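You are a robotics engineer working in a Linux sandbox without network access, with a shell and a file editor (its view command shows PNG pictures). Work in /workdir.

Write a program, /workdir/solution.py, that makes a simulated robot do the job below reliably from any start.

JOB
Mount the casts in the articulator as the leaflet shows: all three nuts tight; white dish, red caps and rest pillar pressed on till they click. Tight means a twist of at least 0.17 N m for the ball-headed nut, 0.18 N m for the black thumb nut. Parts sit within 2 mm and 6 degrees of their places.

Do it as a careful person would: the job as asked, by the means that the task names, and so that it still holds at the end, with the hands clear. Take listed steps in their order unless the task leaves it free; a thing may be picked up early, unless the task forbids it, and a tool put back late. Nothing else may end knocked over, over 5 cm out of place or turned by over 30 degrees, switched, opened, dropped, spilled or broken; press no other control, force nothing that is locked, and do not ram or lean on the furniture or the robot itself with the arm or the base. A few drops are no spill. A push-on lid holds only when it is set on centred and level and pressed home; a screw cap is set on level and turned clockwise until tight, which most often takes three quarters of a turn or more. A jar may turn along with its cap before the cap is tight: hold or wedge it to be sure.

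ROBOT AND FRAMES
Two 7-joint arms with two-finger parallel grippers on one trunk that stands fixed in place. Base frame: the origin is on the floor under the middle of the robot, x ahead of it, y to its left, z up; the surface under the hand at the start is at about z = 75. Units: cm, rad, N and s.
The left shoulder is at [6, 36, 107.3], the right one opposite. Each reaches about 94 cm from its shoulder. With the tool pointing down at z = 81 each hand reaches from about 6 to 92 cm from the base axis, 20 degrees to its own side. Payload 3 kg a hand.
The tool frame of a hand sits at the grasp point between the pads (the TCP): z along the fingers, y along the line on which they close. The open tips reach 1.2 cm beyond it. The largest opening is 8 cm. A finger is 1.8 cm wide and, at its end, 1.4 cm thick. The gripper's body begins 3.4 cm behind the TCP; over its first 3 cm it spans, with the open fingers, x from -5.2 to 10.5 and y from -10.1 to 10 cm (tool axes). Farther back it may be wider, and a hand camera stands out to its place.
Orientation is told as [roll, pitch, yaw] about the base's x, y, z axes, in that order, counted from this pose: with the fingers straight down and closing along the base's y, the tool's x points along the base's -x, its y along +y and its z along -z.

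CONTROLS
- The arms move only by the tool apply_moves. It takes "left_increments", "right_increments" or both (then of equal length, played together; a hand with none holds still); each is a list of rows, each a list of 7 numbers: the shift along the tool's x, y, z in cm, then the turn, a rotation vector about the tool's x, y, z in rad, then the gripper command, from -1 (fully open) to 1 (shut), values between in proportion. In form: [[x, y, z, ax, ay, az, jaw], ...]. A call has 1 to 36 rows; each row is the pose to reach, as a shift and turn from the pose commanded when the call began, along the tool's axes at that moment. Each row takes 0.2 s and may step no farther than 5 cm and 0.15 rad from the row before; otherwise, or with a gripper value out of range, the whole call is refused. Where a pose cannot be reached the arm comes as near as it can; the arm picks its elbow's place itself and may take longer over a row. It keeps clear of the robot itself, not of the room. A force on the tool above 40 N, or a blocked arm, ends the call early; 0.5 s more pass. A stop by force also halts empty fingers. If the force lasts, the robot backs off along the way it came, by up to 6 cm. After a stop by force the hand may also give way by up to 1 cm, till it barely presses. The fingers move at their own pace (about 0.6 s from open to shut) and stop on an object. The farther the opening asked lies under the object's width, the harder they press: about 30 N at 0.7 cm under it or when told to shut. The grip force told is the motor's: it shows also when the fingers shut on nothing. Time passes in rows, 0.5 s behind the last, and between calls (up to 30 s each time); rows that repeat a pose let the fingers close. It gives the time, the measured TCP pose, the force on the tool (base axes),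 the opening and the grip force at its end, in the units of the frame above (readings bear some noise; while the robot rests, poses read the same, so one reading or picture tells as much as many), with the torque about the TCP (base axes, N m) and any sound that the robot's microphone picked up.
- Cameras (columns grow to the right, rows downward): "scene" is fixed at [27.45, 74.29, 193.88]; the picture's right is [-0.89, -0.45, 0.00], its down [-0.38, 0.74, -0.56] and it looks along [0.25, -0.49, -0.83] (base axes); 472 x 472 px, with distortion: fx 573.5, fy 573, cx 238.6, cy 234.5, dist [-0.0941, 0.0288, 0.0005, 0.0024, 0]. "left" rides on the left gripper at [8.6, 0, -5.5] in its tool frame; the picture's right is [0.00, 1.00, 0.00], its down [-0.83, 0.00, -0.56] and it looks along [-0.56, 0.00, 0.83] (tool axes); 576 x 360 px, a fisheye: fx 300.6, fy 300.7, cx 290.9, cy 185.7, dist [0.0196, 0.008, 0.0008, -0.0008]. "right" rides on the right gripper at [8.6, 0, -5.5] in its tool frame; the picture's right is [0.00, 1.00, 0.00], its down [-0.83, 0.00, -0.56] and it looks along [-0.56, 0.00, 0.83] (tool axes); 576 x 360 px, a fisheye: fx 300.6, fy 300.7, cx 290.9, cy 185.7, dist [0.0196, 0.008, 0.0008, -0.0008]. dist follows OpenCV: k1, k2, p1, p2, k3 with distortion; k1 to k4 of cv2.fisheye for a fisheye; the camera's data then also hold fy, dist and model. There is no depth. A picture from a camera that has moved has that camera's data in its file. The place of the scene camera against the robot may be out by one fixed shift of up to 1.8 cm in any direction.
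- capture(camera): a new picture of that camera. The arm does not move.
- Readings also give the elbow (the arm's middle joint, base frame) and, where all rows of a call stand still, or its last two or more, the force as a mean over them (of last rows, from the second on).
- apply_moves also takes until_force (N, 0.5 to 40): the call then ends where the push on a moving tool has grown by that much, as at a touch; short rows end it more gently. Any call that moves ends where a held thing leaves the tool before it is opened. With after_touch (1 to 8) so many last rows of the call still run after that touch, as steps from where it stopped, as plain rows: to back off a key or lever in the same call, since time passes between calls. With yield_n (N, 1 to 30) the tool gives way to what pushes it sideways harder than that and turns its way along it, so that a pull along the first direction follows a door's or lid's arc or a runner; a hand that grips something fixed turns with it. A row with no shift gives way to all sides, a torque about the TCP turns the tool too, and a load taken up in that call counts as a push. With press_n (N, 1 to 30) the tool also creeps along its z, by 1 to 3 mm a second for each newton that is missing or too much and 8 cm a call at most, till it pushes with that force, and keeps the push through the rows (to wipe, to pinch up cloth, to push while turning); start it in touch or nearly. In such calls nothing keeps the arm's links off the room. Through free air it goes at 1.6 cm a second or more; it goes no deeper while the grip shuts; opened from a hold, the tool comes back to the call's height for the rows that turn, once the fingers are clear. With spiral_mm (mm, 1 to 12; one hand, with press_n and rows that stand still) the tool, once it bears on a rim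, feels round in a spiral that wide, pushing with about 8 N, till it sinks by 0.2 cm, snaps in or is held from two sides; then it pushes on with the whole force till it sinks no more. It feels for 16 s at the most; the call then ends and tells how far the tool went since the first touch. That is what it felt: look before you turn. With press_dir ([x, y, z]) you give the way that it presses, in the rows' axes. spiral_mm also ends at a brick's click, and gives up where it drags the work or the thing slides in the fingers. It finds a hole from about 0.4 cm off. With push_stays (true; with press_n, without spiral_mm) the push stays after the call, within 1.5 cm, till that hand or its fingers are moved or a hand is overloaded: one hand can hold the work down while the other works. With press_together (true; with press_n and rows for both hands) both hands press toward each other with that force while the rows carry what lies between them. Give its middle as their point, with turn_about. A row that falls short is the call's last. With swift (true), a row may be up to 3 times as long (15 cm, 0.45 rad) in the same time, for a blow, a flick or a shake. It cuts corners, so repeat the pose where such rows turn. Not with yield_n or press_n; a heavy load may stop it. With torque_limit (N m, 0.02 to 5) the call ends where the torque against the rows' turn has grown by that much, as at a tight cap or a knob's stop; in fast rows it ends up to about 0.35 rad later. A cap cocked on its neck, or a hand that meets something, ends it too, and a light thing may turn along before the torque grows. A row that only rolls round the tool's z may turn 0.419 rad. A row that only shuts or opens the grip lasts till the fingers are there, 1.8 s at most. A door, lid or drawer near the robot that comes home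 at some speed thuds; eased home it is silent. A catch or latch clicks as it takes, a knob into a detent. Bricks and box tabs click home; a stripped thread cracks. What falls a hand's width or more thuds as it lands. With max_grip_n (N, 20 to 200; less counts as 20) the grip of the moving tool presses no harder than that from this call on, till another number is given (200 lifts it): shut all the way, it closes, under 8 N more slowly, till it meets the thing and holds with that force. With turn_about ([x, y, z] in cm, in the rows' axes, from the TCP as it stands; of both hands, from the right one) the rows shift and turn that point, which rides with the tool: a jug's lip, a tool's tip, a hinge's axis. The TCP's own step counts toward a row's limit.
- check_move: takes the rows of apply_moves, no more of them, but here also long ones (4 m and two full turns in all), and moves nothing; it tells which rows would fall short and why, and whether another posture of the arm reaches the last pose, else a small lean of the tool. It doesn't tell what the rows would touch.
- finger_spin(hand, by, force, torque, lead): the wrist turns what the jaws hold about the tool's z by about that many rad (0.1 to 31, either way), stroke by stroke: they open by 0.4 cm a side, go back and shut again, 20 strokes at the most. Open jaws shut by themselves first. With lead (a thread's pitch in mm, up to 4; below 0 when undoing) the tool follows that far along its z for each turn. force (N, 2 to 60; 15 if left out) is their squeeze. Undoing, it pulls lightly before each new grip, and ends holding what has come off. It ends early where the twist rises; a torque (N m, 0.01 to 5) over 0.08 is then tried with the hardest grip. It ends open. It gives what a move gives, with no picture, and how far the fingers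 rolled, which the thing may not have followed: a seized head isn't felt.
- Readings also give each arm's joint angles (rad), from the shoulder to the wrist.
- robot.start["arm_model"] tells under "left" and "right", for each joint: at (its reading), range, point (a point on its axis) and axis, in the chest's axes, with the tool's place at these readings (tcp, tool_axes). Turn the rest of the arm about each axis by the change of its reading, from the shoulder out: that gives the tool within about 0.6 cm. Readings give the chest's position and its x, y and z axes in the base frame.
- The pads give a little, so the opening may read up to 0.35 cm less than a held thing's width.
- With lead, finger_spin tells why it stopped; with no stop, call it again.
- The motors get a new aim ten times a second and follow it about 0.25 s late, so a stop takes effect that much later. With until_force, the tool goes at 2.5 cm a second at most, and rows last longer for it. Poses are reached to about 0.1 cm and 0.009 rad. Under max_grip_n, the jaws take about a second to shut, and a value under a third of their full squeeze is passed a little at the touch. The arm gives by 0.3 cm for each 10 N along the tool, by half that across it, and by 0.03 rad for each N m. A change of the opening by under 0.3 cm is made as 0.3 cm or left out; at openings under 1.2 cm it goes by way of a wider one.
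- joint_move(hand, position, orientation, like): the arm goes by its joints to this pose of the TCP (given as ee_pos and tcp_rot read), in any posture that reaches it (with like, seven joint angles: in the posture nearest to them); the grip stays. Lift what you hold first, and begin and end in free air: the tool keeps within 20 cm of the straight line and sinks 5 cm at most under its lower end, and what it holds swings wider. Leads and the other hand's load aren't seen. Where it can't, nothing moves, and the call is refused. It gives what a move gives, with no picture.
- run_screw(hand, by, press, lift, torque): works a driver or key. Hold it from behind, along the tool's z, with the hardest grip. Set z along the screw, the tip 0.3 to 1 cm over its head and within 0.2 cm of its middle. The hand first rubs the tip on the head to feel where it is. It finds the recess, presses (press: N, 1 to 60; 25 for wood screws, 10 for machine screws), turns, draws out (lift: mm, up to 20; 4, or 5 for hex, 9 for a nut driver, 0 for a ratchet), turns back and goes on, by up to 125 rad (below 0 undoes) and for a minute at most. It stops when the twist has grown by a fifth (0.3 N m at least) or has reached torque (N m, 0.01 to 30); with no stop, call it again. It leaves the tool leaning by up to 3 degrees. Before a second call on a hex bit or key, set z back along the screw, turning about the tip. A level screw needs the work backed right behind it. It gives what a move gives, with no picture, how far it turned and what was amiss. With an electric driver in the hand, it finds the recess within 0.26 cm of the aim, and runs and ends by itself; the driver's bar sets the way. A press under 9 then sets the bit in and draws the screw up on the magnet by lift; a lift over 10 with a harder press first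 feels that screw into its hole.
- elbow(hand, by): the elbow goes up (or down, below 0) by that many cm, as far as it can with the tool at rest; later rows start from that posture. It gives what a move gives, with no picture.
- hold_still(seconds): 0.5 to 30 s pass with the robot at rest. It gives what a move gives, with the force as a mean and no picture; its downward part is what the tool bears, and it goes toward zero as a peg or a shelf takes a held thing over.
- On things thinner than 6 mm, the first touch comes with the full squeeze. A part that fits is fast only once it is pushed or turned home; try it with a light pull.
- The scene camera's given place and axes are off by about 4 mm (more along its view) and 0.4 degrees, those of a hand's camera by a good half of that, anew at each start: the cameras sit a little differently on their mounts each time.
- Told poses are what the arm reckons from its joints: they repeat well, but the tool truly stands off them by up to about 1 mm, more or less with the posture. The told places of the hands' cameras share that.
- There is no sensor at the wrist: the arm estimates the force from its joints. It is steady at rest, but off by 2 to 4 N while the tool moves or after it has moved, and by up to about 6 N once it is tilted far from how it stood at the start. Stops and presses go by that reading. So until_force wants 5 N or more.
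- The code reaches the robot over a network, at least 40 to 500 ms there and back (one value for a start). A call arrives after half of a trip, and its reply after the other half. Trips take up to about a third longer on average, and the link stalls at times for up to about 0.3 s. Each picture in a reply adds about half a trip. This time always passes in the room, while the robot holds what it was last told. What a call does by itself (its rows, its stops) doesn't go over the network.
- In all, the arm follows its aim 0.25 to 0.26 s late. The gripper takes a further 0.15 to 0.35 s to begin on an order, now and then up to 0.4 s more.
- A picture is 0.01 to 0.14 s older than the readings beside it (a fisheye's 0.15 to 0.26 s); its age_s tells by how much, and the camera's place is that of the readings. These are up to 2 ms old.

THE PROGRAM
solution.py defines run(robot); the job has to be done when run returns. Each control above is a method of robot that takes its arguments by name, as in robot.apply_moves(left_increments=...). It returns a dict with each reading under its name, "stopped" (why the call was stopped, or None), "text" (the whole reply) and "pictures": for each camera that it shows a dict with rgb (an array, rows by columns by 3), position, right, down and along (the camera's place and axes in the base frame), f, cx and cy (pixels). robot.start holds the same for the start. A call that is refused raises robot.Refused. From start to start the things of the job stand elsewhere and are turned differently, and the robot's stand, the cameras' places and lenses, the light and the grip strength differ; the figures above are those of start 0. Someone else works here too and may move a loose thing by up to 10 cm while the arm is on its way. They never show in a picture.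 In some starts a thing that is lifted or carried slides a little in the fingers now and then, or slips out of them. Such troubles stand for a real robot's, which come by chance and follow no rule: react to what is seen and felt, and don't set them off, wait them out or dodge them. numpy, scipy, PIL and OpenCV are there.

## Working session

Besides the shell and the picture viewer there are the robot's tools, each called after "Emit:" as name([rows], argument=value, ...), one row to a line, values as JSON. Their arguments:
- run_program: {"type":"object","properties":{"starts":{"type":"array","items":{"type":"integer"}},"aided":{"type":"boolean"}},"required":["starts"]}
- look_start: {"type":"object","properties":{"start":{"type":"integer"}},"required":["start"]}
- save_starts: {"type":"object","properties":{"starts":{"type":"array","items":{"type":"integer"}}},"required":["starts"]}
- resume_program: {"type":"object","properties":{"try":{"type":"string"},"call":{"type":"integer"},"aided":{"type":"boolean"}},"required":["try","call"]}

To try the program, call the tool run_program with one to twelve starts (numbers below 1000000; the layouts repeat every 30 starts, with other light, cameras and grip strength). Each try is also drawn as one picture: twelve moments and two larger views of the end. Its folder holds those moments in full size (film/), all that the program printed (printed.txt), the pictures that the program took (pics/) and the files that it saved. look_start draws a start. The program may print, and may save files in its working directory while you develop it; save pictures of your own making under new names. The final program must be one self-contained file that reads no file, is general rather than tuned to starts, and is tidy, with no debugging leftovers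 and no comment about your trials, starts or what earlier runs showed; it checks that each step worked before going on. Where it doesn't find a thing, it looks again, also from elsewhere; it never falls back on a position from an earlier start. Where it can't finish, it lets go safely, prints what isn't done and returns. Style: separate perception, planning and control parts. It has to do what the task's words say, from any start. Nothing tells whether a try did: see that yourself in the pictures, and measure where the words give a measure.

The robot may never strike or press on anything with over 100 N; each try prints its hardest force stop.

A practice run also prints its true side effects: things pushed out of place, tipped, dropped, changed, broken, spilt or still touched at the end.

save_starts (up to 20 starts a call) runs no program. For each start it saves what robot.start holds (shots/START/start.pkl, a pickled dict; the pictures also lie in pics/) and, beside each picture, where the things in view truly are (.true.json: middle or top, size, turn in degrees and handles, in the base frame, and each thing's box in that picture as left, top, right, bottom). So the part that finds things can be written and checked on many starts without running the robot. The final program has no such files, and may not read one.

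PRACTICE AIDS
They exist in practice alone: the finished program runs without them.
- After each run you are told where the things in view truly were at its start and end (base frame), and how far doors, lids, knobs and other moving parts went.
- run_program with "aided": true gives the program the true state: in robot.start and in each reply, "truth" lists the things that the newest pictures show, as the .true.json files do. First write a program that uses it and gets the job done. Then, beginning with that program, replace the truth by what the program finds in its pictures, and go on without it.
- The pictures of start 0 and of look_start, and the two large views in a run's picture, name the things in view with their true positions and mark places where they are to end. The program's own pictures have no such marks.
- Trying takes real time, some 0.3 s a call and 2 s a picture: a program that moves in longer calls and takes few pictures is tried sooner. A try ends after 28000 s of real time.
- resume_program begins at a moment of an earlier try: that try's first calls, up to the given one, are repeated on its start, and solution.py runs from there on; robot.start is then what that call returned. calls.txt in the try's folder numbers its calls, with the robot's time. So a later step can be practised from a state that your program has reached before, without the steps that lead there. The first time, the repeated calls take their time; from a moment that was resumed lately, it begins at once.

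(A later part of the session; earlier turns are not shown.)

```bash
cd /workdir; cat src/00_head.py src/10_geometry.py src/20_parts.py
```

```text
"""Mounts two dental casts in an articulator, in the twelve steps of its leaflet."""

import copy
import itertools
from dataclasses import dataclass, field, replace
from functools import cached_property, lru_cache

import cv2
import numpy as np
from scipy import ndimage
from scipy.interpolate import CubicSpline
from scipy.linalg import block_diag
from scipy.spatial import ConvexHull, KDTree
from scipy.spatial.transform import Rotation


# =============================================================================
# Geometry. Lengths are in cm; a pose is a 4 x 4 matrix.
# =============================================================================

UP = np.array([0.0, 0.0, 1.0])
DOWN = np.diag([-1.0, 1.0, -1.0])       # tool axes with the fingers straight down
DEG = np.pi / 180


def unit(v):
    v = np.asarray(v, float)
    return v / (np.linalg.norm(v, axis=-1, keepdims=True) + 1e-12)


def turn(vector):
    return Rotation.from_rotvec(np.asarray(vector, float)).as_matrix()


def turn_of(matrix):
    return Rotation.from_matrix(matrix[:3, :3]).as_rotvec()


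def about_z(angle):
    c, s = np.cos(angle), np.sin(angle)
    return np.array([[c, -s, 0], [s, c, 0], [0, 0, 1.0]])


def about_y(angle):
    c, s = np.cos(angle), np.sin(angle)
    return np.array([[c, 0, s], [0, 1.0, 0], [-s, 0, c]])


def pose_at(position, axes=None):
    pose = np.eye(4)
    pose[:3, 3] = position
    if axes is not None:
        pose[:3, :3] = axes
    return pose


def inverse(pose):
    return pose_at(-pose[:3, :3].T @ pose[:3, 3], pose[:3, :3].T)


def apply(pose, points):
    return np.asarray(points, float) @ pose[:3, :3].T + pose[:3, 3]


def shifted(pose, shift):
    return pose_at(pose[:3, 3] + shift, pose[:3, :3])


def turned_about(pose, axes, point):
    """The pose after the rotation `axes` about a point of the room."""
    return pose_at(point + axes @ (pose[:3, 3] - point), axes @ pose[:3, :3])


def turn_between(a, b):
    """The shortest rotation that takes direction a to direction b."""
    axis = np.cross(a, b)
    sine = np.linalg.norm(axis)
    if sine < 1e-9:
        return np.eye(3) if np.dot(a, b) > 0 else turn(np.pi * unit(np.cross(a, [0.6, 0.7, 0.1])))
    return turn(axis / sine * np.arctan2(sine, np.dot(a, b)))


def wrap(angle, period=2 * np.pi):
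    return (angle + period / 2) % period - period / 2


def yaw_of(pose):
    return np.arctan2(pose[1, 0] - pose[0, 1], pose[0, 0] + pose[1, 1])


def tilt_of(pose):
    return np.arccos(np.clip(pose[2, 2], -1, 1))


def gap_between(a, b):
    """Distance and angle between two poses."""
    return np.linalg.norm(a[:3, 3] - b[:3, 3]), np.linalg.norm(turn_of(a[:3, :3].T @ b[:3, :3]))


def blend(a, b, share):
    spin = turn_of(a[:3, :3].T @ b[:3, :3])
    return pose_at(a[:3, 3] + share * (b[:3, 3] - a[:3, 3]), a[:3, :3] @ turn(share * spin))


def tool_pose(position, yaw=0.0, pitch=0.0):
    """A tool that points down; with a pitch above 0 its camera side is raised."""
    return pose_at(position, about_z(yaw) @ about_y(pitch) @ DOWN)


def rectangle(half_x, half_y, x=0.0, y=0.0):
    return np.array([[-1, -1], [1, -1], [1, 1], [-1, 1]]) * [half_x, half_y] + [x, y]


def circle(radius, x=0.0, y=0.0, sides=24):
    angle = np.arange(sides) * 2 * np.pi / sides
    return radius * np.stack([np.cos(angle), np.sin(angle)], 1) + [x, y]


def mirrored(half):
    """A whole outline from its half at x > 0."""
    half = np.asarray(half, float)
    return np.vstack([half, half[::-1] * [-1, 1]])


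def at_height(outline, z):
    return np.column_stack([outline, np.full(len(outline), z)])


class Solids:
    """A union of convex bodies, each given by its corner points."""

    def __init__(self, bodies):
        planes = [np.unique(ConvexHull(b).equations.round(5), axis=0) for b in bodies]
        self.planes = np.vstack(planes).astype(np.float32)
        self.first = np.cumsum([0] + [len(p) for p in planes[:-1]])

    def _heights(self, points):
        return np.asarray(points, np.float32) @ self.planes[:, :3].T + self.planes[:, 3]

    def distance(self, points):
        """Never more than the true distance of each point; below 0 inside."""
        return np.maximum.reduceat(self._heights(points), self.first, axis=1).min(1)

    def hide(self, points, eye, shrink=0.02):
        """Which of the points a body hides from the eye."""
        near, far = self._heights(points) + shrink, self._heights(eye) + shrink
        with np.errstate(divide='ignore', invalid='ignore'):
            cut = near / (near - far)
        enter = np.maximum.reduceat(np.where(near > 0, np.where(far > 0, 2, cut), 0), self.first, axis=1)
        leave = np.minimum.reduceat(np.where((near <= 0) & (far > 0), cut, 1), self.first, axis=1)
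        return (enter < leave).any(1)


class Shape:
    """A part's form: convex bodies, their colours, and sample points on the edges that a picture shows of it."""

    def __init__(self, spacing=0.2):
        self.spacing, self.paint = spacing, ()
        self.bodies, self.paints, self.flanks, self.balls = [], [], [], []
        self.points, self.tangents = np.zeros((0, 3)), np.zeros((0, 3))

    def painted(self, *colours):
        """Sets the colours of the bodies that follow; none for a surface that mirrors the room."""
        self.paint = colours
        return self

    def _sample(self, points, tangents):
        self.points = np.vstack([self.points, points])
        self.tangents = np.vstack([self.tangents, unit(np.broadcast_to(tangents, np.shape(points)))])

    def _steps(self, length, margin=0.0):
        count = max(1, int((length - 2 * margin) / self.spacing + 0.377))
        return (margin + (np.arange(count) + 0.5) / count * (length - 2 * margin)) / length

    def line(self, a, b):
        a, b = np.asarray(a, float), np.asarray(b, float)
        length = np.linalg.norm(b - a)
        self._sample(a + self._steps(length, min(0.06, length / 4))[:, None] * (b - a), b - a)
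        return self

    def loop(self, outline, z):
        corners = at_height(outline, z)
        for a, b in zip(corners, np.roll(corners, -1, 0)):
            self.line(a, b)
        return self

    def curve(self, outline, z):
        corners = at_height(outline, z)
        self._sample(corners[1:-1], corners[2:] - corners[:-2])
        return self

    def ring(self, radius, z, x=0.0, y=0.0):
        angle = 2 * np.pi * self._steps(2 * np.pi * radius)
        out = np.stack([np.cos(angle), np.sin(angle), 0 * angle], 1)
        self._sample(radius * out + [x, y, z], np.cross(UP, out))
        return self

    def body(self, outline, low, high, top=None):
        self.bodies.append(np.vstack([at_height(outline, low), at_height(outline if top is None else top, high)]))
        self.paints.append(self.paint)
        return self

    def prism(self, outline, low, high, top=None):
        """A convex body with all its edges; `top` is the upper outline where it tapers."""
        top = outline if top is None else top
        for a, b in zip(at_height(outline, low), at_height(top, high)):
            self.line(a, b)
        return self.body(outline, low, high, top).loop(outline, low).loop(top, high)

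    def round(self, radius, low, high, x=0.0, y=0.0, top=None, rims=(True, True)):
        """A cylinder or, with the upper radius `top`, a cone."""
        top = radius if top is None else top
        for drawn, r, z in zip(rims, (radius, top), (low, high)):
            if drawn:
                self.ring(r, z, x, y)
        for share in self._steps(high - low, min(0.05, (high - low) / 4)):
            self.flanks.append([x, y, low + share * (high - low), radius + share * (top - radius),
                                (top - radius) / (high - low)])
        return self.body(circle(radius, x, y), low, high, circle(top, x, y))

    def ball(self, radius, z):
        self.balls.append((np.array([0, 0, z]), radius))
        rings = [at_height(circle(radius * np.cos(a), sides=10), z + radius * np.sin(a))
                 for a in np.radians([-75, -45, -15, 15, 45, 75])]
        self.bodies.append(np.vstack(rings))
        self.paints.append(self.paint)
        return self

    def add(self, other, pose):
        """Takes in another shape that stands upright at this pose."""
        self._sample(apply(pose, other.points), other.tangents @ pose[:3, :3].T)
        self.bodies += [apply(pose, body) for body in other.bodies]
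        self.paints += other.paints
        self.flanks += [[*apply(pose, flank[:3]), *flank[3:]] for flank in other.flanks]
        self.balls += [(apply(pose, centre), radius) for centre, radius in other.balls]
        return self

    @cached_property
    def solids(self):
        return Solids(self.bodies)

    @cached_property
    def corners(self):
        return np.vstack(self.bodies)

    @cached_property
    def middle(self):
        return (self.corners.min(0) + self.corners.max(0)) / 2

    @cached_property
    def radius(self):
        return np.linalg.norm(self.corners - self.middle, axis=1).max()

    @cached_property
    def filling(self):
        """Points spread evenly through the bodies."""
        low, high = self.corners.min(0), self.corners.max(0)
        points = np.random.default_rng(0).uniform(low, high, (6000, 3))
        return points[self.solids.distance(points) < 0]

    @cached_property
    def skin(self):
        """Points on the surface, about 0.4 cm apart."""
        low, high = self.corners.min(0) + 0.01, self.corners.max(0) - 0.01
        grid = np.stack(np.meshgrid(*(np.linspace(a, b, int((b - a) / 0.1) + 2) for a, b in zip(low, high))), -1).reshape(-1, 3)
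        depth = np.concatenate([self.solids.distance(chunk) for chunk in np.array_split(grid, len(grid) // 20000 + 1)])
        shallow = (depth < 0) & (depth > -0.11)
        points = np.vstack([self.corners, grid[shallow][np.argsort(-depth[shallow])]])
        return points[np.unique(np.floor(points / 0.45), axis=0, return_index=True)[1]]

    @cached_property
    def centroid(self):
        hulls = [ConvexHull(body) for body in self.bodies]
        return np.average([hull.points[hull.vertices].mean(0) for hull in hulls], 0, [hull.volume for hull in hulls])

    def edges_from(self, eye):
        """Points and tangents of all sharp edges and of the round bodies' outlines as seen from the eye."""
        points, tangents = [self.points], [self.tangents]
        if self.flanks:
            x, y, z, radius, slope = np.array(self.flanks).T
            bearing = np.arctan2(eye[1] - y, eye[0] - x)
            cosine = (radius + slope * (eye[2] - z)) / (np.hypot(eye[0] - x, eye[1] - y) + 1e-9)
            real = np.abs(cosine) < 0.98
            for side in (-1, 1):
                angle = bearing + side * np.arccos(np.clip(cosine, -1, 1))
                c, s = np.cos(angle), np.sin(angle)
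                points.append(np.stack([x + radius * c, y + radius * s, z], 1)[real])
                tangents.append(unit(np.stack([slope * c, slope * s, 1 + 0 * c], 1))[real])
        for centre, radius in self.balls:
            view, share = unit(eye - centre), radius / np.linalg.norm(eye - centre)
            out = at_height(circle(1.0, sides=20), 0) @ turn_between(UP, view).T
            points.append(centre + radius * (share * view + np.sqrt(1 - share ** 2) * out))
            tangents.append(np.cross(view, out))
        return np.vstack(points), np.vstack(tangents)


# =============================================================================
# The parts. Each has its origin in the middle of its underside, as mounted:
# z up, y toward the articulator's hinge.
# =============================================================================

HINGE_X, HINGE_Y, NOSE_Y = 4.6, 5.6, -6.2
PALE = ('white', 'metal')
CAST_BASE = mirrored([(0.6, -3.15), (1.6, -2.75), (2.52, -1.72), (2.9, -0.15), (2.9, 2.2), (2.5, 2.55)])
ARCH = [(0.0, -1.82), (0.85, -1.56), (1.48, -0.93), (1.89, -0.12), (2.12, 0.75), (2.23, 1.64), (2.26, 2.54)]


def arch(offset, count):
    """Points of the dental arch's middle line, moved outward by the offset."""
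    knots = np.vstack([np.array(ARCH[:0:-1]) * [-1, 1], ARCH])
    line = CubicSpline(np.linspace(0, 1, len(knots)), knots)
    share = np.linspace(0, 1, count)
    return line(share) + offset * unit(line(share, 1))[:, ::-1] * [1, -1]


def with_arch(shape, inner, outer, low, high):
    inside, outside = arch(inner, 9), arch(outer, 9)
    for k in range(8):
        shape.body(np.vstack([inside[k:k + 2], outside[k:k + 2]]), low, high)
    return shape


def with_key(shape, low, half=0.7):
    return shape.prism(rectangle(half, half), low, low + 0.62, rectangle(0.54, 0.54))


def lower_frame():
    half = [(1.8, -7.78), (3.3, -1.0), (3.3, 3.92), (5.8, 3.92), (6.22, 4.1), (6.4, 4.52), (6.4, 6.71),
            (6.22, 7.13), (5.8, 7.31)]
    shape = Shape().painted('dark').loop(mirrored(half), 0.3).loop(mirrored(half), 1.55)
    shape.body(mirrored(half[:3]), 0.0, 1.55).body(mirrored(half[3:]), 0.0, 1.55)
    for x in (-HINGE_X, HINGE_X):
        shape.prism(rectangle(1.2, 1.2, x, HINGE_Y), 1.55, 3.1).loop(rectangle(0.62, 0.62, x, HINGE_Y), 3.1)
    shape.painted().prism(rectangle(0.65, 0.65), 1.55, 2.22, rectangle(0.545, 0.545))
    return shape.round(0.42, 1.55, 2.22, 0, NOSE_Y)


def dish():
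    return Shape(0.12).painted(*PALE).round(1.4, 0, 1.4).ring(1.24, 1.4).ring(0.45, 0)


def post():
    shape = Shape().prism(rectangle(0.57, 0.57), 0, 1.4).prism(rectangle(0.8, 0.8), 1.4, 6.9)
    return shape.painted(*PALE).body(rectangle(0.8, 0.8), 6.85, 6.9).round(0.39, 6.9, 8.6)


def brace():
    shape = Shape().painted('dark').prism(rectangle(5.83, 1.0), 0, 0.78)
    return shape.ring(0.545, 0.78, HINGE_X).ring(0.545, 0.78, -HINGE_X)


def ball_nut():
    shape = Shape(0.12).painted('brass').round(1.23, 0, 1.02).ring(0.42, 0)
    return shape.painted().round(0.29, 1.02, 2.0, rims=(True, False)).ball(0.526, 2.357)


def plate(colour):
    return with_key(Shape().painted(colour).round(2.6, 0, 1.0), 1.0)


def yellow_cast():
    shape = Shape().painted('yellow').round(2.5, 0.0, 1.27, rims=(True, False)).prism(CAST_BASE, 1.27, 2.11)
    return with_arch(shape, -0.5, 0.5, 2.11, 3.7)


def wax_bite():
    shape = with_arch(Shape().painted('red'), -0.683, 0.683, 0.0, 1.1)
    for side in (-1, 1):
        wall = arch(side * 0.683, 49)
        shape.curve(wall, 0.0).curve(wall, 1.1).curve(arch(side * 0.477, 49), 1.1)
        for end in wall[[0, -1]]:
            shape.line([*end, 0.0], [*end, 1.1])
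    return shape


def blue_cast():
    shape = with_arch(Shape().painted('teal'), -0.5, 0.5, 0.0, 1.58).prism(CAST_BASE, 1.58, 2.43)
    return with_key(shape.painted(*PALE).round(2.5, 2.43, 3.75), 3.75, 0.72)


def upper_frame():
    half = [(1.51, -7.4), (1.51, 4.27), (5.9, 4.27), (5.9, 6.9)]
    shape = Shape().painted(*PALE).loop(mirrored(half), 0.0).loop(mirrored(half), 1.0).loop(rectangle(0.75, 0.75), 1.0)
    shape.body(mirrored(half[:2]), 0.0, 1.0).body(mirrored(half[2:]), 0.0, 1.0).painted()
    for x in (-HINGE_X, HINGE_X):
        shape.round(0.845, 1.0, 1.45, x, HINGE_Y).ring(0.6, 1.45, x, HINGE_Y)
    return shape.round(0.8, 1.0, 2.0, 0, NOSE_Y).ring(0.37, 2.0, 0, NOSE_Y).round(0.4, 1.0, 1.66, 0, HINGE_Y)


def pin():
    return Shape(0.15).round(0.33, 0, 11.1, rims=(False, False)).painted('dark').round(0.68, 11.1, 12.5)


def thumb_nut():
    return Shape(0.12).painted('dark').round(1.475, 0, 1.28).ring(0.31, 1.28)


def cap():
    shape = Shape(0.12).painted('red').round(1.12, 0, 1.09, rims=(True, False)).ring(0.88, 0)
    return shape.round(1.12, 1.09, 1.4, top=0.91, rims=(False, True))


def pillar():
    shape = Shape(0.12).painted(*PALE, 'mirror').round(0.68, 0, 3.0).ring(0.5, 0)
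    shape.painted('dark').round(0.7, 3.0, 3.55, rims=(False, False))
    return shape.round(0.7, 3.55, 3.9, top=0.49, rims=(False, True))


@dataclass(frozen=True)
class Grip:
    """Where the pads may hold a part: the point between them, and the ways they close (none: all round)."""
    point: tuple
    width: float
    bearings: tuple = ()


TILT_STEP = 2.5 * DEG
TILTS = np.arange(144) * TILT_STEP


@dataclass(frozen=True, eq=False)
class Kind:
    name: str
    shape: Shape
    colours: tuple              # by which it is looked for
    grips: tuple
    symmetry: int = 1           # equal positions in a turn about z; 0 for a round part
    reversible: bool = False    # fits either way up
    slender: bool = False       # stands only in a holder
    squeeze: float = 200.0      # the hardest grip that it is given

    def laid(self, tilt, bearing):
        """The part's pose on the level z = 0, tilted about the line on which pads of this bearing close."""
        axes = about_y(tilt) @ about_z(-np.pi / 2 - bearing)
        points = self.shape.corners @ axes.T
        return pose_at(-np.append((axes @ self.shape.middle)[:2], points[:, 2].min()), axes)

    @lru_cache(None)
    def settling(self, bearing):
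        """For each of the TILTS, the number of the tilt at which the part comes to rest when let go; -1 if in doubt."""
        heights = [apply(self.laid(tilt, bearing), self.shape.centroid)[2] for tilt in TILTS]
        numbers = np.arange(len(TILTS))
        ends = (numbers + np.argmin([np.roll(heights, 1), heights, np.roll(heights, -1)], 0) - 1) % len(TILTS)
        for _ in range(7):
            ends = ends[ends]
        firm = (np.roll(ends, 4) == numbers) & (np.roll(ends, -4) == numbers)
        return np.where(firm[ends] | (ends == 0), ends, -1)

    @cached_property
    def rests(self):
        """The poses in which the part lies stable, the upright one first."""
        bearing = (self.grips[0].bearings or (0.0,))[0]
        limit = 91 if self.reversible else 360 if self.symmetry == 1 else 181
        return [self.laid(TILTS[k], bearing) for k in np.unique(self.settling(bearing)) if k >= 0 and TILTS[k] < limit * DEG]


ACROSS, LENGTHWISE = (0.0, np.pi), (np.pi / 2, -np.pi / 2)

LOWER = Kind('lower frame', lower_frame(), ('dark',), (Grip((0, 1.6, 1.0), 6.6, ACROSS),))
DISH = Kind('white dish', dish(), PALE, tuple(Grip((0, 0, z), 2.8) for z in (0.8, 1.05, 0.4)), 0)
POST = Kind('post', post(), PALE, (Grip((0, 0, 6.0), 1.6, ACROSS + LENGTHWISE),), 4, slender=True)
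BRACE = Kind('brace', brace(), ('dark',), (Grip((0, 0, 0.4), 2.0, LENGTHWISE),), 2, reversible=True)
NUT = Kind('ball-headed nut', ball_nut(), ('brass',), (Grip((0, 0, 0.55), 2.46), Grip((0, 0, 0.8), 2.46)), 0)
BLUE_PLATE = Kind('blue plate', plate('blue'), ('blue',), (Grip((0, 0, 0.55), 5.2),), 4)
YELLOW_CAST = Kind('yellow cast', yellow_cast(), ('yellow',), (Grip((0, 0.7, 1.7), 5.8, ACROSS),))
WAX = Kind('wax bite', wax_bite(), ('red',), (Grip((0, 1.4, 0.6), 5.8, ACROSS),), squeeze=20.0)
BLUE_CAST = Kind('blue cast', blue_cast(), PALE, (Grip((0, 0.7, 2.1), 5.8, ACROSS), Grip((0, 0, 3.2), 5.0)))
ORANGE_PLATE = Kind('orange plate', plate('orange').painted().round(0.29, 1.62, 2.85), ('orange',),
                    (Grip((0, 0, 0.55), 5.2),), 4)
UPPER = Kind('upper frame', upper_frame(), PALE, (Grip((0, 1.9, 0.55), 3.0, ACROSS),))
PIN = Kind('pin', pin(), ('dark',), (Grip((0, 0, 11.8), 1.36),), 0, slender=True)
THUMB_NUT = Kind('thumb nut', thumb_nut(), ('dark',), (Grip((0, 0, 0.7), 2.95), Grip((0, 0, 0.95), 2.95)), 0, reversible=True)
CAP = Kind('red cap', cap(), ('red',), tuple(Grip((0, 0, z), 2.25) for z in (0.65, 0.9, 0.35)), 0)
PILLAR = Kind('rest pillar', pillar(), PALE + ('dark',), (Grip((0, 0, 2.9), 1.38), Grip((0, 0, 2.2), 1.38)), 0)


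@dataclass(frozen=True)
class Step:
    """The mounting of one part."""
    kind: Kind
    place: tuple            # of its origin, in the lower frame's axes
    entry: float            # how far over that place it meets its seat
    seat: Kind = LOWER      # the part that guides it
    clicks: bool = False
    twist: float = 0.0      # N m to which it is screwed down


SIDES = (-HINGE_X, HINGE_X)
LEAFLET = (
    Step(DISH, (0, NOSE_Y, 1.6), 0.7, clicks=True),
    *(Step(POST, (x, HINGE_Y, 1.7), 1.5) for x in SIDES),
    Step(BRACE, (0, HINGE_Y, 8.58), 1.75),
    *(Step(NUT, (x, HINGE_Y, 9.38), 0.87, POST, twist=0.24) for x in SIDES),
    Step(BLUE_PLATE, (0, 0, 1.6), 0.7),
    Step(YELLOW_CAST, (0, 0, 2.6), 0.62, BLUE_PLATE),
    Step(WAX, (0, -0.5, 5.87), 0.55, YELLOW_CAST),
    Step(BLUE_CAST, (0, 0, 6.53), 0.6, WAX),
    Step(ORANGE_PLATE, (0, 0, 10.25), 0.7, BLUE_CAST),
    Step(UPPER, (0, 0, 11.3), 2.0),
    Step(PIN, (0, NOSE_Y, 2.82), 10.6, UPPER),
    Step(THUMB_NUT, (0, 0, 12.32), 0.63, UPPER, twist=0.25),
    *(Step(CAP, (x, HINGE_Y, 12.33), 0.55, UPPER, clicks=True) for x in SIDES),
    Step(PILLAR, (0, HINGE_Y, 12.32), 0.75, UPPER, clicks=True),
)


# The robot's hand, in the tool's axes.

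PALM_ROWS = 12          # rows of a hand camera's picture that its own palm fills


def finger_bodies(opening):
    """The fingers as convex bodies."""
    bodies = []
    for side in (-1, 1):
        def band(inner, outer, half_x):
            return rectangle(half_x, (outer - inner) / 2, 0, side * (opening + inner + outer) / 2)
        pad, wrist = band(0, 1.5, 0.9), band(1.2, 3.2, 1.1)
        for (lower, low), (upper, high) in (((pad, 1.22), (pad, -0.55)), ((band(0.8, 1.6, 0.92), -0.3), (wrist, -2.3)),
                                            ((wrist, -2.3), (wrist, -3.6))):
            bodies.append(np.vstack([at_height(lower, low), at_height(upper, high)]))
    return bodies


@lru_cache(16)
def finger_marks(opening):
    """Those edges of the pads that the hand's own camera sees well."""
    shape = Shape(0.1).body(rectangle(0.1, 0.1), -9.0, -8.9)
    x, near, far = 0.735, -0.566, 1.14
    for a, b in (((x, 0.1, near), (x, 1.076, near)), ((x, 0.1, far), (x, 1.566, far)), ((x, 1.076, near), (x, 1.076, far)),
                 ((-x, 0.1, near), (-x, 0.876, near)), ((x, 1.566, far), (x, 1.566, 0)),
                 ((-x, -0.02, near), (-x, -0.02, 0.034)), ((-x, -0.02, far), (-x, -0.02, 0.64)),
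                 ((-x, -0.02, far), (-0.25, -0.02, far)), ((0.25, -0.02, far), (x, -0.02, far))):
        for side in (-1, 1):
            shape.line(*((np.array(p) + [0, opening / 2, 0]) * [1, side, 1] for p in (a, b)))
    return shape
```

```bash
cd /workdir; cat src/30_camera.py src/35_desk.py
```

```text
# =============================================================================
# Perception: pictures, and the fit of a shape's edges to them
# =============================================================================

# Mean and spread of each material's tone (log red/green, log blue/green, log brightness), counted from the table's.
TONES = {
    'table': ((0.0, 0.0, -0.05), (0.03, 0.04, 0.3)),
    'mat': ((-0.41, -0.09, -0.5), (0.06, 0.05, 0.3)),
    'dark': ((-0.065, 0.17, -0.9), (0.04, 0.045, 0.4)),
    'metal': ((-0.075, 0.16, -0.15), (0.04, 0.04, 0.35)),
    'white': ((-0.06, 0.135, 0.27), (0.03, 0.04, 0.17)),
    'teal': ((-0.28, 0.16, -0.25), (0.07, 0.05, 0.3)),
    'blue': ((-0.47, 0.63, -0.25), (0.13, 0.13, 0.35)),
    'yellow': ((0.015, -0.17, 0.05), (0.035, 0.05, 0.25)),
    'brass': ((0.12, -0.55, -0.45), (0.07, 0.17, 0.45)),
    'orange': ((0.43, -0.35, -0.12), (0.1, 0.19, 0.3)),
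    'red': ((0.85, 0.11, -0.45), (0.25, 0.08, 0.35)),
}


def tone_of(rgb):
    red, green, blue = np.moveaxis(np.log(rgb + 4), -1, 0)
    return np.stack([red - green, blue - green, np.log(rgb.mean(-1) + 4)], -1)


@dataclass
class Camera:
    """What has been learnt about a hand's camera."""
    mount_error: np.ndarray = field(default_factory=lambda: np.eye(4))
    table_tone: np.ndarray = field(default_factory=lambda: np.array([0.08, -0.19, 5.1]))


class Picture:
    """A picture of a hand's fisheye camera, with the tool's pose and opening at that moment."""

    def __init__(self, data, tool, opening, camera):
        self.rgb = np.asarray(data['rgb'], np.float32)
        self.focal, self.centre = np.array([data['f'], data['fy']]), np.array([data['cx'], data['cy']])
        self.distortion = np.asarray(data['dist'], float)
        axes = Rotation.from_matrix(np.stack([data['right'], data['down'], data['along']], 1)).as_matrix()
        self.told, self.tool, self.opening, self.camera = pose_at(data['position'], axes), tool, opening, camera

    @property
    def pose(self):
        return self.told @ self.camera.mount_error

    @property
    def eye(self):
        return self.pose[:3, 3]

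    def _stretch(self, angle):
        k, a = self.distortion, angle * angle
        return 1 + a * (k[0] + a * (k[1] + a * (k[2] + a * k[3])))

    def project(self, points):
        local = apply(inverse(self.pose), points)
        radius = np.hypot(local[..., 0], local[..., 1]) + 1e-12
        angle = np.arctan2(radius, local[..., 2])
        return local[..., :2] * (angle * self._stretch(angle) / radius)[..., None] * self.focal + self.centre

    def outline(self, body):
        """The polygon, in pixels, that a convex body fills; None where it reaches behind the camera."""
        if apply(inverse(self.pose), body)[:, 2].min() <= 0:
            return None
        if len(body) <= 8:
            body = np.vstack([body + share * (np.roll(body, k, 0) - body) for share in (0, 0.25, 0.5) for k in (1, 4)])
        return cv2.convexHull(np.round(self.project(body)).astype(np.int32))

    def without(self, mask, bodies, pose):
        """The mask with the bodies, at this pose, taken out."""
        mask = mask.copy()
        for polygon in (self.outline(apply(pose, body)) for body in bodies):
            if polygon is not None:
                cv2.polylines(cv2.fillConvexPoly(mask, polygon, 0), [polygon], True, 0, 2)
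        return mask

    def masked(self, shape, pose):
        """The same picture with a shape taken out of what it shows."""
        picture = copy.copy(self)
        picture.clear = self.without(self.clear, shape.bodies, pose)
        return picture

    @cached_property
    def clear(self):
        """1 where the picture shows the room, 0 on the hand itself and on the border."""
        mask = np.zeros(self.rgb.shape[:2], np.float32)
        mask[3:-PALM_ROWS, 3:-3] = 1
        return self.without(mask, finger_bodies(self.opening), self.tool)

    @cached_property
    def materials(self):
        """For each material, how likely each pixel shows it; and where the brightness has an edge."""
        tone = tone_of(self.smooth) - self.camera.table_tone.astype(np.float32)
        odds = {name: (1 + (((tone - np.float32(mean)) / np.float32(spread)) ** 2).sum(2) / 8) ** -5.5 / float(np.prod(spread))
                for name, (mean, spread) in TONES.items()}
        total = sum(odds.values()) + 4
        slope = np.hypot(*np.gradient(cv2.GaussianBlur(tone[..., 2], (0, 0), 1.0)))
        odds['mirror'] = 0.65 * (odds['table'] + odds['mat'])
        return {'edge': slope > 0.02, **{name: (value / total).astype(np.float16) for name, value in odds.items()}}

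    def share(self, colours, window=np.s_[:]):
        return sum(self.materials[name][window].astype(np.float32) for name in colours)

    @cached_property
    def smooth(self):
        return cv2.GaussianBlur(self.rgb, (0, 0), 0.6)

    @staticmethod
    def sample(image, pixels):
        pixels = np.asarray(pixels, np.float32)
        grid = pixels.reshape(len(pixels), -1, 2)
        values = cv2.remap(image, grid[..., 0], grid[..., 1], cv2.INTER_LINEAR, borderMode=cv2.BORDER_REPLICATE)
        return values.reshape(pixels.shape[:-1] + image.shape[2:])


class EdgeSearch:
    """The visible edge points of a shape in a picture, and the contrast along the normal of each."""

    STEP = 0.5

    def __init__(self, shape, pose, picture, reach, blockers=(), limit=400, everywhere=False):
        self.picture = picture
        self.clear = np.ones_like(picture.clear) if everywhere else picture.clear
        eye = apply(inverse(pose), picture.eye)
        points, tangents = shape.edges_from(eye)
        index = np.arange(len(points))[::len(points) // (2 * limit) + 1]
        index = index[~shape.solids.hide(points[index], eye)]
        self.possible = len(index)
        if len(index):
            index = index[picture.sample(self.clear, picture.project(apply(pose, points[index]))) > 0.99]
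        for other, other_pose in blockers:
            back = inverse(other_pose)
            if len(index):
                index = index[~other.solids.hide(apply(back @ pose, points[index]), apply(back, picture.eye))]
        self.index, self.local = index, points[index]
        self.count = len(index)
        if self.count:
            self._measure(apply(pose, self.local), tangents[index] @ pose[:3, :3].T, reach)

    def _measure(self, points, tangents, reach):
        picture = self.picture
        self.pixels = picture.project(points)
        slopes = (picture.project(points[:, None] + 0.01 * np.eye(3)) - self.pixels[:, None]) / 0.01
        along = unit(np.einsum('nk,nkj->nj', tangents, slopes))
        self.normals = along[:, ::-1] * [1, -1]
        self.gradient = np.einsum('nkj,nj->nk', slopes, self.normals)
        offsets = np.arange(-reach - 1, reach + 1.01, self.STEP)
        line = self.pixels[:, None] + offsets[:, None] * self.normals[:, None]
        colour = sum(picture.sample(picture.smooth, line + s * along[:, None]) for s in (-1.3, 0, 1.3)) / 3
        change, mean = colour[:, 2:] - colour[:, :-2], colour[:, 1:-1]
        size = np.linalg.norm(mean, axis=2) + 1e-6
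        shade = (change * mean).sum(2) / size
        tint = np.maximum((change * change).sum(2) - shade ** 2, 0)
        contrast = np.sqrt(shade ** 2 + 4 * tint) * (picture.sample(self.clear, line[:, 1:-1]) > 0.5)
        before, here, after = contrast[:, :-2], contrast[:, 1:-1], contrast[:, 2:]
        peak = (here > before) & (here >= after) & (before > 0) & (after > 0)
        bend = np.minimum(before - 2 * here + after, -1e-6)
        self.offsets = offsets[2:-2] + self.STEP * np.clip(0.5 * (before - after) / bend, -0.5, 0.5)
        relative = (here / (size[:, 1:-1] + 60)) ** 2
        self.strength = np.where(peak, relative / (relative + 0.045 ** 2), 0)

    def match(self, pose, spread):
        """For the shape at this pose: each point's place, its miss in pixels, and the quality of its match."""
        points = apply(pose, self.local)
        moved = ((self.picture.project(points) - self.pixels) * self.normals).sum(1)
        miss = self.offsets - moved[:, None]
        quality = self.strength / (1 + (miss / spread) ** 2) ** 2
        rows, best = np.arange(self.count), (quality * self.strength).argmax(1)
        return points, miss[rows, best], quality[rows, best]


@dataclass
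class Fit:
    pose: np.ndarray
    score: float            # share of the visible edge points that lie on an edge of the picture
    seen: float             # share of the shape's front edges that the pictures can show
    count: int              # how many edge points they show
    growth: float


def belief(position, rotation, axes=None):
    """The information matrix of a pose known to these standard deviations (cm, rad) along the axes."""
    frame = np.kron(np.eye(2), np.eye(3) if axes is None else axes)
    sigma = np.concatenate([np.broadcast_to(position, 3), np.broadcast_to(rotation, 3)])
    return frame @ np.diag(1.0 / sigma ** 2) @ frame.T


PIXEL_NOISE, SIZE_NOISE = 0.6, 0.025
COARSE = ((12, (8, 8, 6, 5)), (8, (5, 4, 3)), (5, (3, 2, 1.5)))
SURVEY = ((6, (5, 4, 3)), (4, (2.5, 2, 1.5)), (3, (1.2, 1.0)))
FINE = ((6, (3, 2.5, 2)), (4, (1.5, 1.2, 1.0)), (3, (1.0, 1.0)))


def fit_shape(shape, guess, pictures, prior, blockers=(), schedule=FINE, anchor=None, limit=400):
    """Moves the shape from the guess till its edges lie on those of the pictures.

    The prior holds it to the anchor. Its size is left a little free, so that blur doesn't pass for nearness.
    """
    pose, anchor, growth = guess, guess if anchor is None else anchor, 0.0
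    prior = block_diag(prior, (shape.radius / SIZE_NOISE) ** 2)

    def grown():
        return pose @ pose_at(-growth * shape.middle, (1 + growth) * np.eye(3))

    searches = []
    for reach, spreads in schedule:
        searches = [EdgeSearch(shape, pose, p, reach, blockers, limit) for p in pictures]
        for spread in spreads:
            pivot = apply(pose, shape.middle)
            drift = np.r_[pivot - apply(anchor, shape.middle), turn_of(pose[:3, :3] @ anchor[:3, :3].T), growth]
            normal, pull = prior.copy(), -prior @ drift
            for search in searches:
                if search.count:
                    points, miss, quality = search.match(grown(), spread)
                    slope, arm = search.gradient, points - pivot
                    rows = np.column_stack([slope, np.cross(arm, slope), (arm * slope).sum(1)])
                    weighted = rows * (quality / (PIXEL_NOISE * spread) ** 2 / (1 + search.count / 60))[:, None]
                    normal += weighted.T @ rows
                    pull += weighted.T @ miss
            step = np.linalg.solve(normal, pull)
            pose, growth = shifted(turned_about(pose, turn(step[3:6]), pivot), step[:3]), growth + step[6]
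    support = sum(s.match(grown(), 1.8)[2].sum() for s in searches if s.count)
    count = sum(s.count for s in searches)
    return Fit(pose, support / (count + 5), count / (1 + sum(s.possible for s in searches)), count, growth)


def calibrate(camera, sights, schedule, part_pose=None):
    """Finds how a camera truly sits on its hand.

    Each sight is a picture and a shape in it: the hand's own fingers or, with `part_pose`, a thing that stands still.
    Returns the share of the edges that fit.
    """
    for reach, spreads in schedule:
        searches = [EdgeSearch(shape, picture.tool if in_hand else part_pose, picture, reach, everywhere=in_hand)
                    for picture, shape, in_hand in sights]
        for spread in spreads:
            normal, support = np.zeros((12, 12)), []
            normal[:6, :6], normal[6:, 6:] = belief(0.3, 0.01), belief([0.2, 0.2, 0.35], 0.003)
            pull = -normal @ np.concatenate([np.zeros(6), camera.mount_error[:3, 3], turn_of(camera.mount_error)])
            for search, (picture, _, in_hand) in zip(searches, sights):
                if search.count:
                    pose = picture.tool if in_hand else part_pose
                    points, miss, quality = search.match(pose, spread)
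                    slope, axes = search.gradient, picture.pose[:3, :3]
                    rows = np.hstack([slope, np.cross(points - pose[:3, 3], slope),
                                      -slope @ axes, -np.cross(points - picture.eye, slope) @ axes])
                    rows[:, :6] *= not in_hand
                    weighted = rows * (quality / (5 * PIXEL_NOISE * spread) ** 2)[:, None]
                    normal += weighted.T @ rows
                    pull += weighted.T @ miss
                    support.append(quality.mean())
            step = np.linalg.solve(normal, pull)
            camera.mount_error = camera.mount_error @ pose_at(step[6:9], turn(step[9:]))
            if part_pose is not None:
                part_pose = pose_at(part_pose[:3, 3] + step[:3], turn(step[3:6]) @ part_pose[:3, :3])
    return np.mean(support)


def calibrate_on_fingers(picture):
    """A first calibration from the open fingers alone, tried from several guesses."""
    camera, results = picture.camera, []
    across = np.linspace(-0.6, 0.6, 5)
    for shift in itertools.product(across, across, (-0.6, 0.0, 0.6)):
        camera.mount_error = pose_at(shift)
        score = calibrate(camera, [(picture, finger_marks(picture.opening), True)], COARSE[1:] + FINE[1:])
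        results.append((score, camera.mount_error))
    camera.mount_error = max(results, key=lambda result: result[0])[1]


# =============================================================================
# Perception: the desk
# =============================================================================

TABLE_Z, MAT_Z = 75.0, 75.8
LEAFLET_WIDTH = 42.4


class PlanView:
    """Pictures laid onto one level and averaged. Rows run along x, columns along y."""

    CELL = 0.3

    def __init__(self, pictures, z, low=(15.0, -82.0), high=(106.0, 76.0)):
        self.x, self.y = np.arange(low[0], high[0], self.CELL), np.arange(low[1], high[1], self.CELL)
        grid = np.stack(np.meshgrid(self.x, self.y, [z], indexing='ij'), -1)[:, :, 0]
        self.pictures = pictures
        self.pixels = [picture.project(grid).astype(np.float32) for picture in pictures]
        self.weights = [(30 / np.linalg.norm(grid - picture.eye, axis=-1)).astype(np.float32) ** 4 for picture in pictures]

    def share(self, colours, masks=None):
        """How much of each cell has one of the colours, and whether it is seen at all."""
        total = weight = 0
        for k, picture in enumerate(self.pictures):
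            counts = self.weights[k] * picture.sample(picture.clear if masks is None else masks[k], self.pixels[k])
            total, weight = total + counts * picture.sample(picture.share(colours), self.pixels[k]), weight + counts
        return total / (weight + 1e-6), weight > 1e-3

    def place(self, row, column):
        return np.stack([self.x[0] + self.CELL * np.asarray(row), self.y[0] + self.CELL * np.asarray(column)], -1)

    def stencil(self, outlines, margin=0.0):
        """The union of convex outlines, widened by the margin, as a kernel whose middle is the origin."""
        fine = self.CELL / 3
        half = 3 * int(np.abs(np.vstack(outlines)).max() / self.CELL + 6) + 1
        mask = np.zeros((2 * half + 1,) * 2, np.uint8)
        for outline in outlines:
            cv2.fillConvexPoly(mask, cv2.convexHull(np.round(outline[:, ::-1] / fine + half).astype(np.int32)), 1)
        mask = cv2.distanceTransform(1 - mask, cv2.DIST_L2, 3) * fine <= margin
        return cv2.resize(mask.astype(np.float32), (len(mask) // 3,) * 2, interpolation=cv2.INTER_AREA)

    @staticmethod
    def mean_under(image, seen, kernel, least=0.6):
        """The mean of the seen cells under the kernel, for each place of its middle."""
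        total, count = (cv2.filter2D(np.float32(layer), -1, kernel, borderType=cv2.BORDER_CONSTANT)
                        for layer in (image * seen, seen))
        return total / np.maximum(count, least * kernel.sum())


def learn_table_tone(pictures):
    """Sets one camera's white balance by the bare table that surrounds the green mats."""
    tones = []
    for picture in pictures:
        tone = tone_of(picture.smooth)
        green = (tone[..., 0] < -0.2) & (tone[..., 1] < -0.12) & (picture.clear > 0)
        away = ndimage.distance_transform_edt(~ndimage.binary_opening(green, iterations=6))
        if green.sum() > 3000:
            tones.append(tone[(away > 6) & (away < 20) & (picture.clear > 0) & ~green])
    if tones:
        pictures[0].camera.table_tone = np.median(np.vstack(tones), 0)


def last_step_down(profile, span=6):
    """The index at which a profile that begins high falls for good."""
    padded = np.concatenate([profile, np.zeros(4 * span)])
    ahead = np.convolve(padded, np.ones(4 * span) / (4 * span), 'valid')
    falls = np.flatnonzero((profile < 0.5) & (ahead[:len(profile)] < 0.3))
    return falls[0] if len(falls) else len(profile) - 1


@dataclass
class Desk:
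    """The table's edges, its mats and the leaflet."""
    front: float
    right: float
    left: float
    mats: list              # the corners of each
    leaflet: np.ndarray     # pose of the middle of its lower edge; x points behind it
    rough: np.ndarray       # places where the top is not plain

    @cached_property
    def leaflet_body(self):
        half = LEAFLET_WIDTH / 2 + 1.5
        return apply(self.leaflet, [[x, y, z] for x, z in ((-0.7, 0), (14.5, 27), (21, 27), (21, 0)) for y in (-half, half)])

    @cached_property
    def furniture(self):
        def slab(low, high):
            return np.array(list(itertools.product(*zip(low, high))))
        mats = [np.vstack([at_height(corners + 0.3 * unit(corners - corners.mean(0)), z) for z in (TABLE_Z - 1, MAT_Z)])
                for corners in self.mats]
        return Solids(mats + [self.leaflet_body, slab((self.front, self.right, 0), (200, self.left + 60, TABLE_Z)),
                              slab((-100, self.right - 50, 0), (200, self.right + 0.5, 250))])

    def inside_mats(self, places):
        """How far each place lies inside a mat; below 0 on the bare table."""
        depth = np.full(np.shape(places)[:-1], -np.inf)
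        for corners in self.mats:
            planes = ConvexHull(corners).equations
            depth = np.maximum(depth, -(np.asarray(places)[..., :2] @ planes[:, :2].T + planes[:, 2]).max(-1))
        return depth

    def level(self, places):
        return np.where(self.inside_mats(places) > 0, MAT_Z, TABLE_Z)

    def room(self, places):
        """How far each place lies from the table's edges and from the leaflet."""
        x, y = np.moveaxis(np.asarray(places)[..., :2], -1, 0)
        back, across, _ = np.moveaxis(apply(inverse(self.leaflet), np.stack([x, y, 0 * x], -1)), -1, 0)
        leaflet = np.maximum(-back, np.abs(across) - LEAFLET_WIDTH / 2 - 0.5 * np.maximum(back, 0))
        return np.minimum.reduce([x - self.front, y - self.right, self.left - y, leaflet])


def find_mats(view):
    green = view.share(('mat',))[0] > 0.5
    green = ndimage.binary_opening(ndimage.binary_fill_holes(ndimage.binary_closing(green, iterations=2)), np.ones((9, 9)))
    labels, count = ndimage.label(green)
    cells = [np.argwhere(labels == k + 1) for k in range(count)]
    boxes = [cv2.boxPoints(cv2.minAreaRect(np.float32(c))) for c in cells if len(c) * view.CELL ** 2 > 80]
    return [view.place(*box.T) + 0.2 * unit(box - box.mean(0)) for box in boxes]


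def find_front_edge(view, mats):
    top = view.share(('table', 'mat', 'yellow'))[0]
    corners = np.vstack(mats)
    first = np.searchsorted(view.x, corners[:, 0].min() + 4)
    profile = top[first::-1, (view.y > corners[:, 1].min()) & (view.y < corners[:, 1].max())].mean(1)
    return view.x[first - last_step_down(profile)] + view.CELL / 2


def find_desk(pictures):
    """The desk as the pictures show it, or None."""
    view, mats = PlanView(pictures, TABLE_Z), find_mats(PlanView(pictures, MAT_Z))
    if not mats:
        return None
    front = find_front_edge(view, mats)
    top, seen = view.share(('table', 'mat', 'yellow'))
    rows = (view.x > front + 2) & (view.x < front + 30)
    profile = top[rows].sum(0) / np.maximum(seen[rows].sum(0), 10)
    middle = np.searchsorted(view.y, np.vstack(mats)[:, 1].mean())
    right, left = view.y[middle - last_step_down(profile[middle::-1])], view.y[middle + last_step_down(profile[middle:])]

    best, half = (-np.inf,), LEAFLET_WIDTH / 2
    for yaw in np.arange(-16, 17, 1.0) * DEG:
        def stencil(*boxes):
            return view.stencil([box @ about_z(yaw)[:2, :2].T for box in boxes])
        border = stencil(rectangle(0.6, half, -0.8), rectangle(1, 1, 0.5, half + 2), rectangle(1, 1, 0.5, -half - 2))
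        score = view.mean_under(1 - top, seen, stencil(rectangle(0.8, half, 0.8))) + view.mean_under(top, seen, border)
        score[(view.x < front + 20) | (view.x > front + 65)] = 0
        row, column = np.unravel_index(score.argmax(), score.shape)
        best = max(best, (score.max(), yaw, row, column))
    rough = view.place(*np.nonzero(PlanView(pictures, MAT_Z + 0.4).share(('edge',))[0] > 0.3))
    return Desk(front, right, left, mats, pose_at([*view.place(*best[2:]), TABLE_Z], about_z(best[1])), rough)
```

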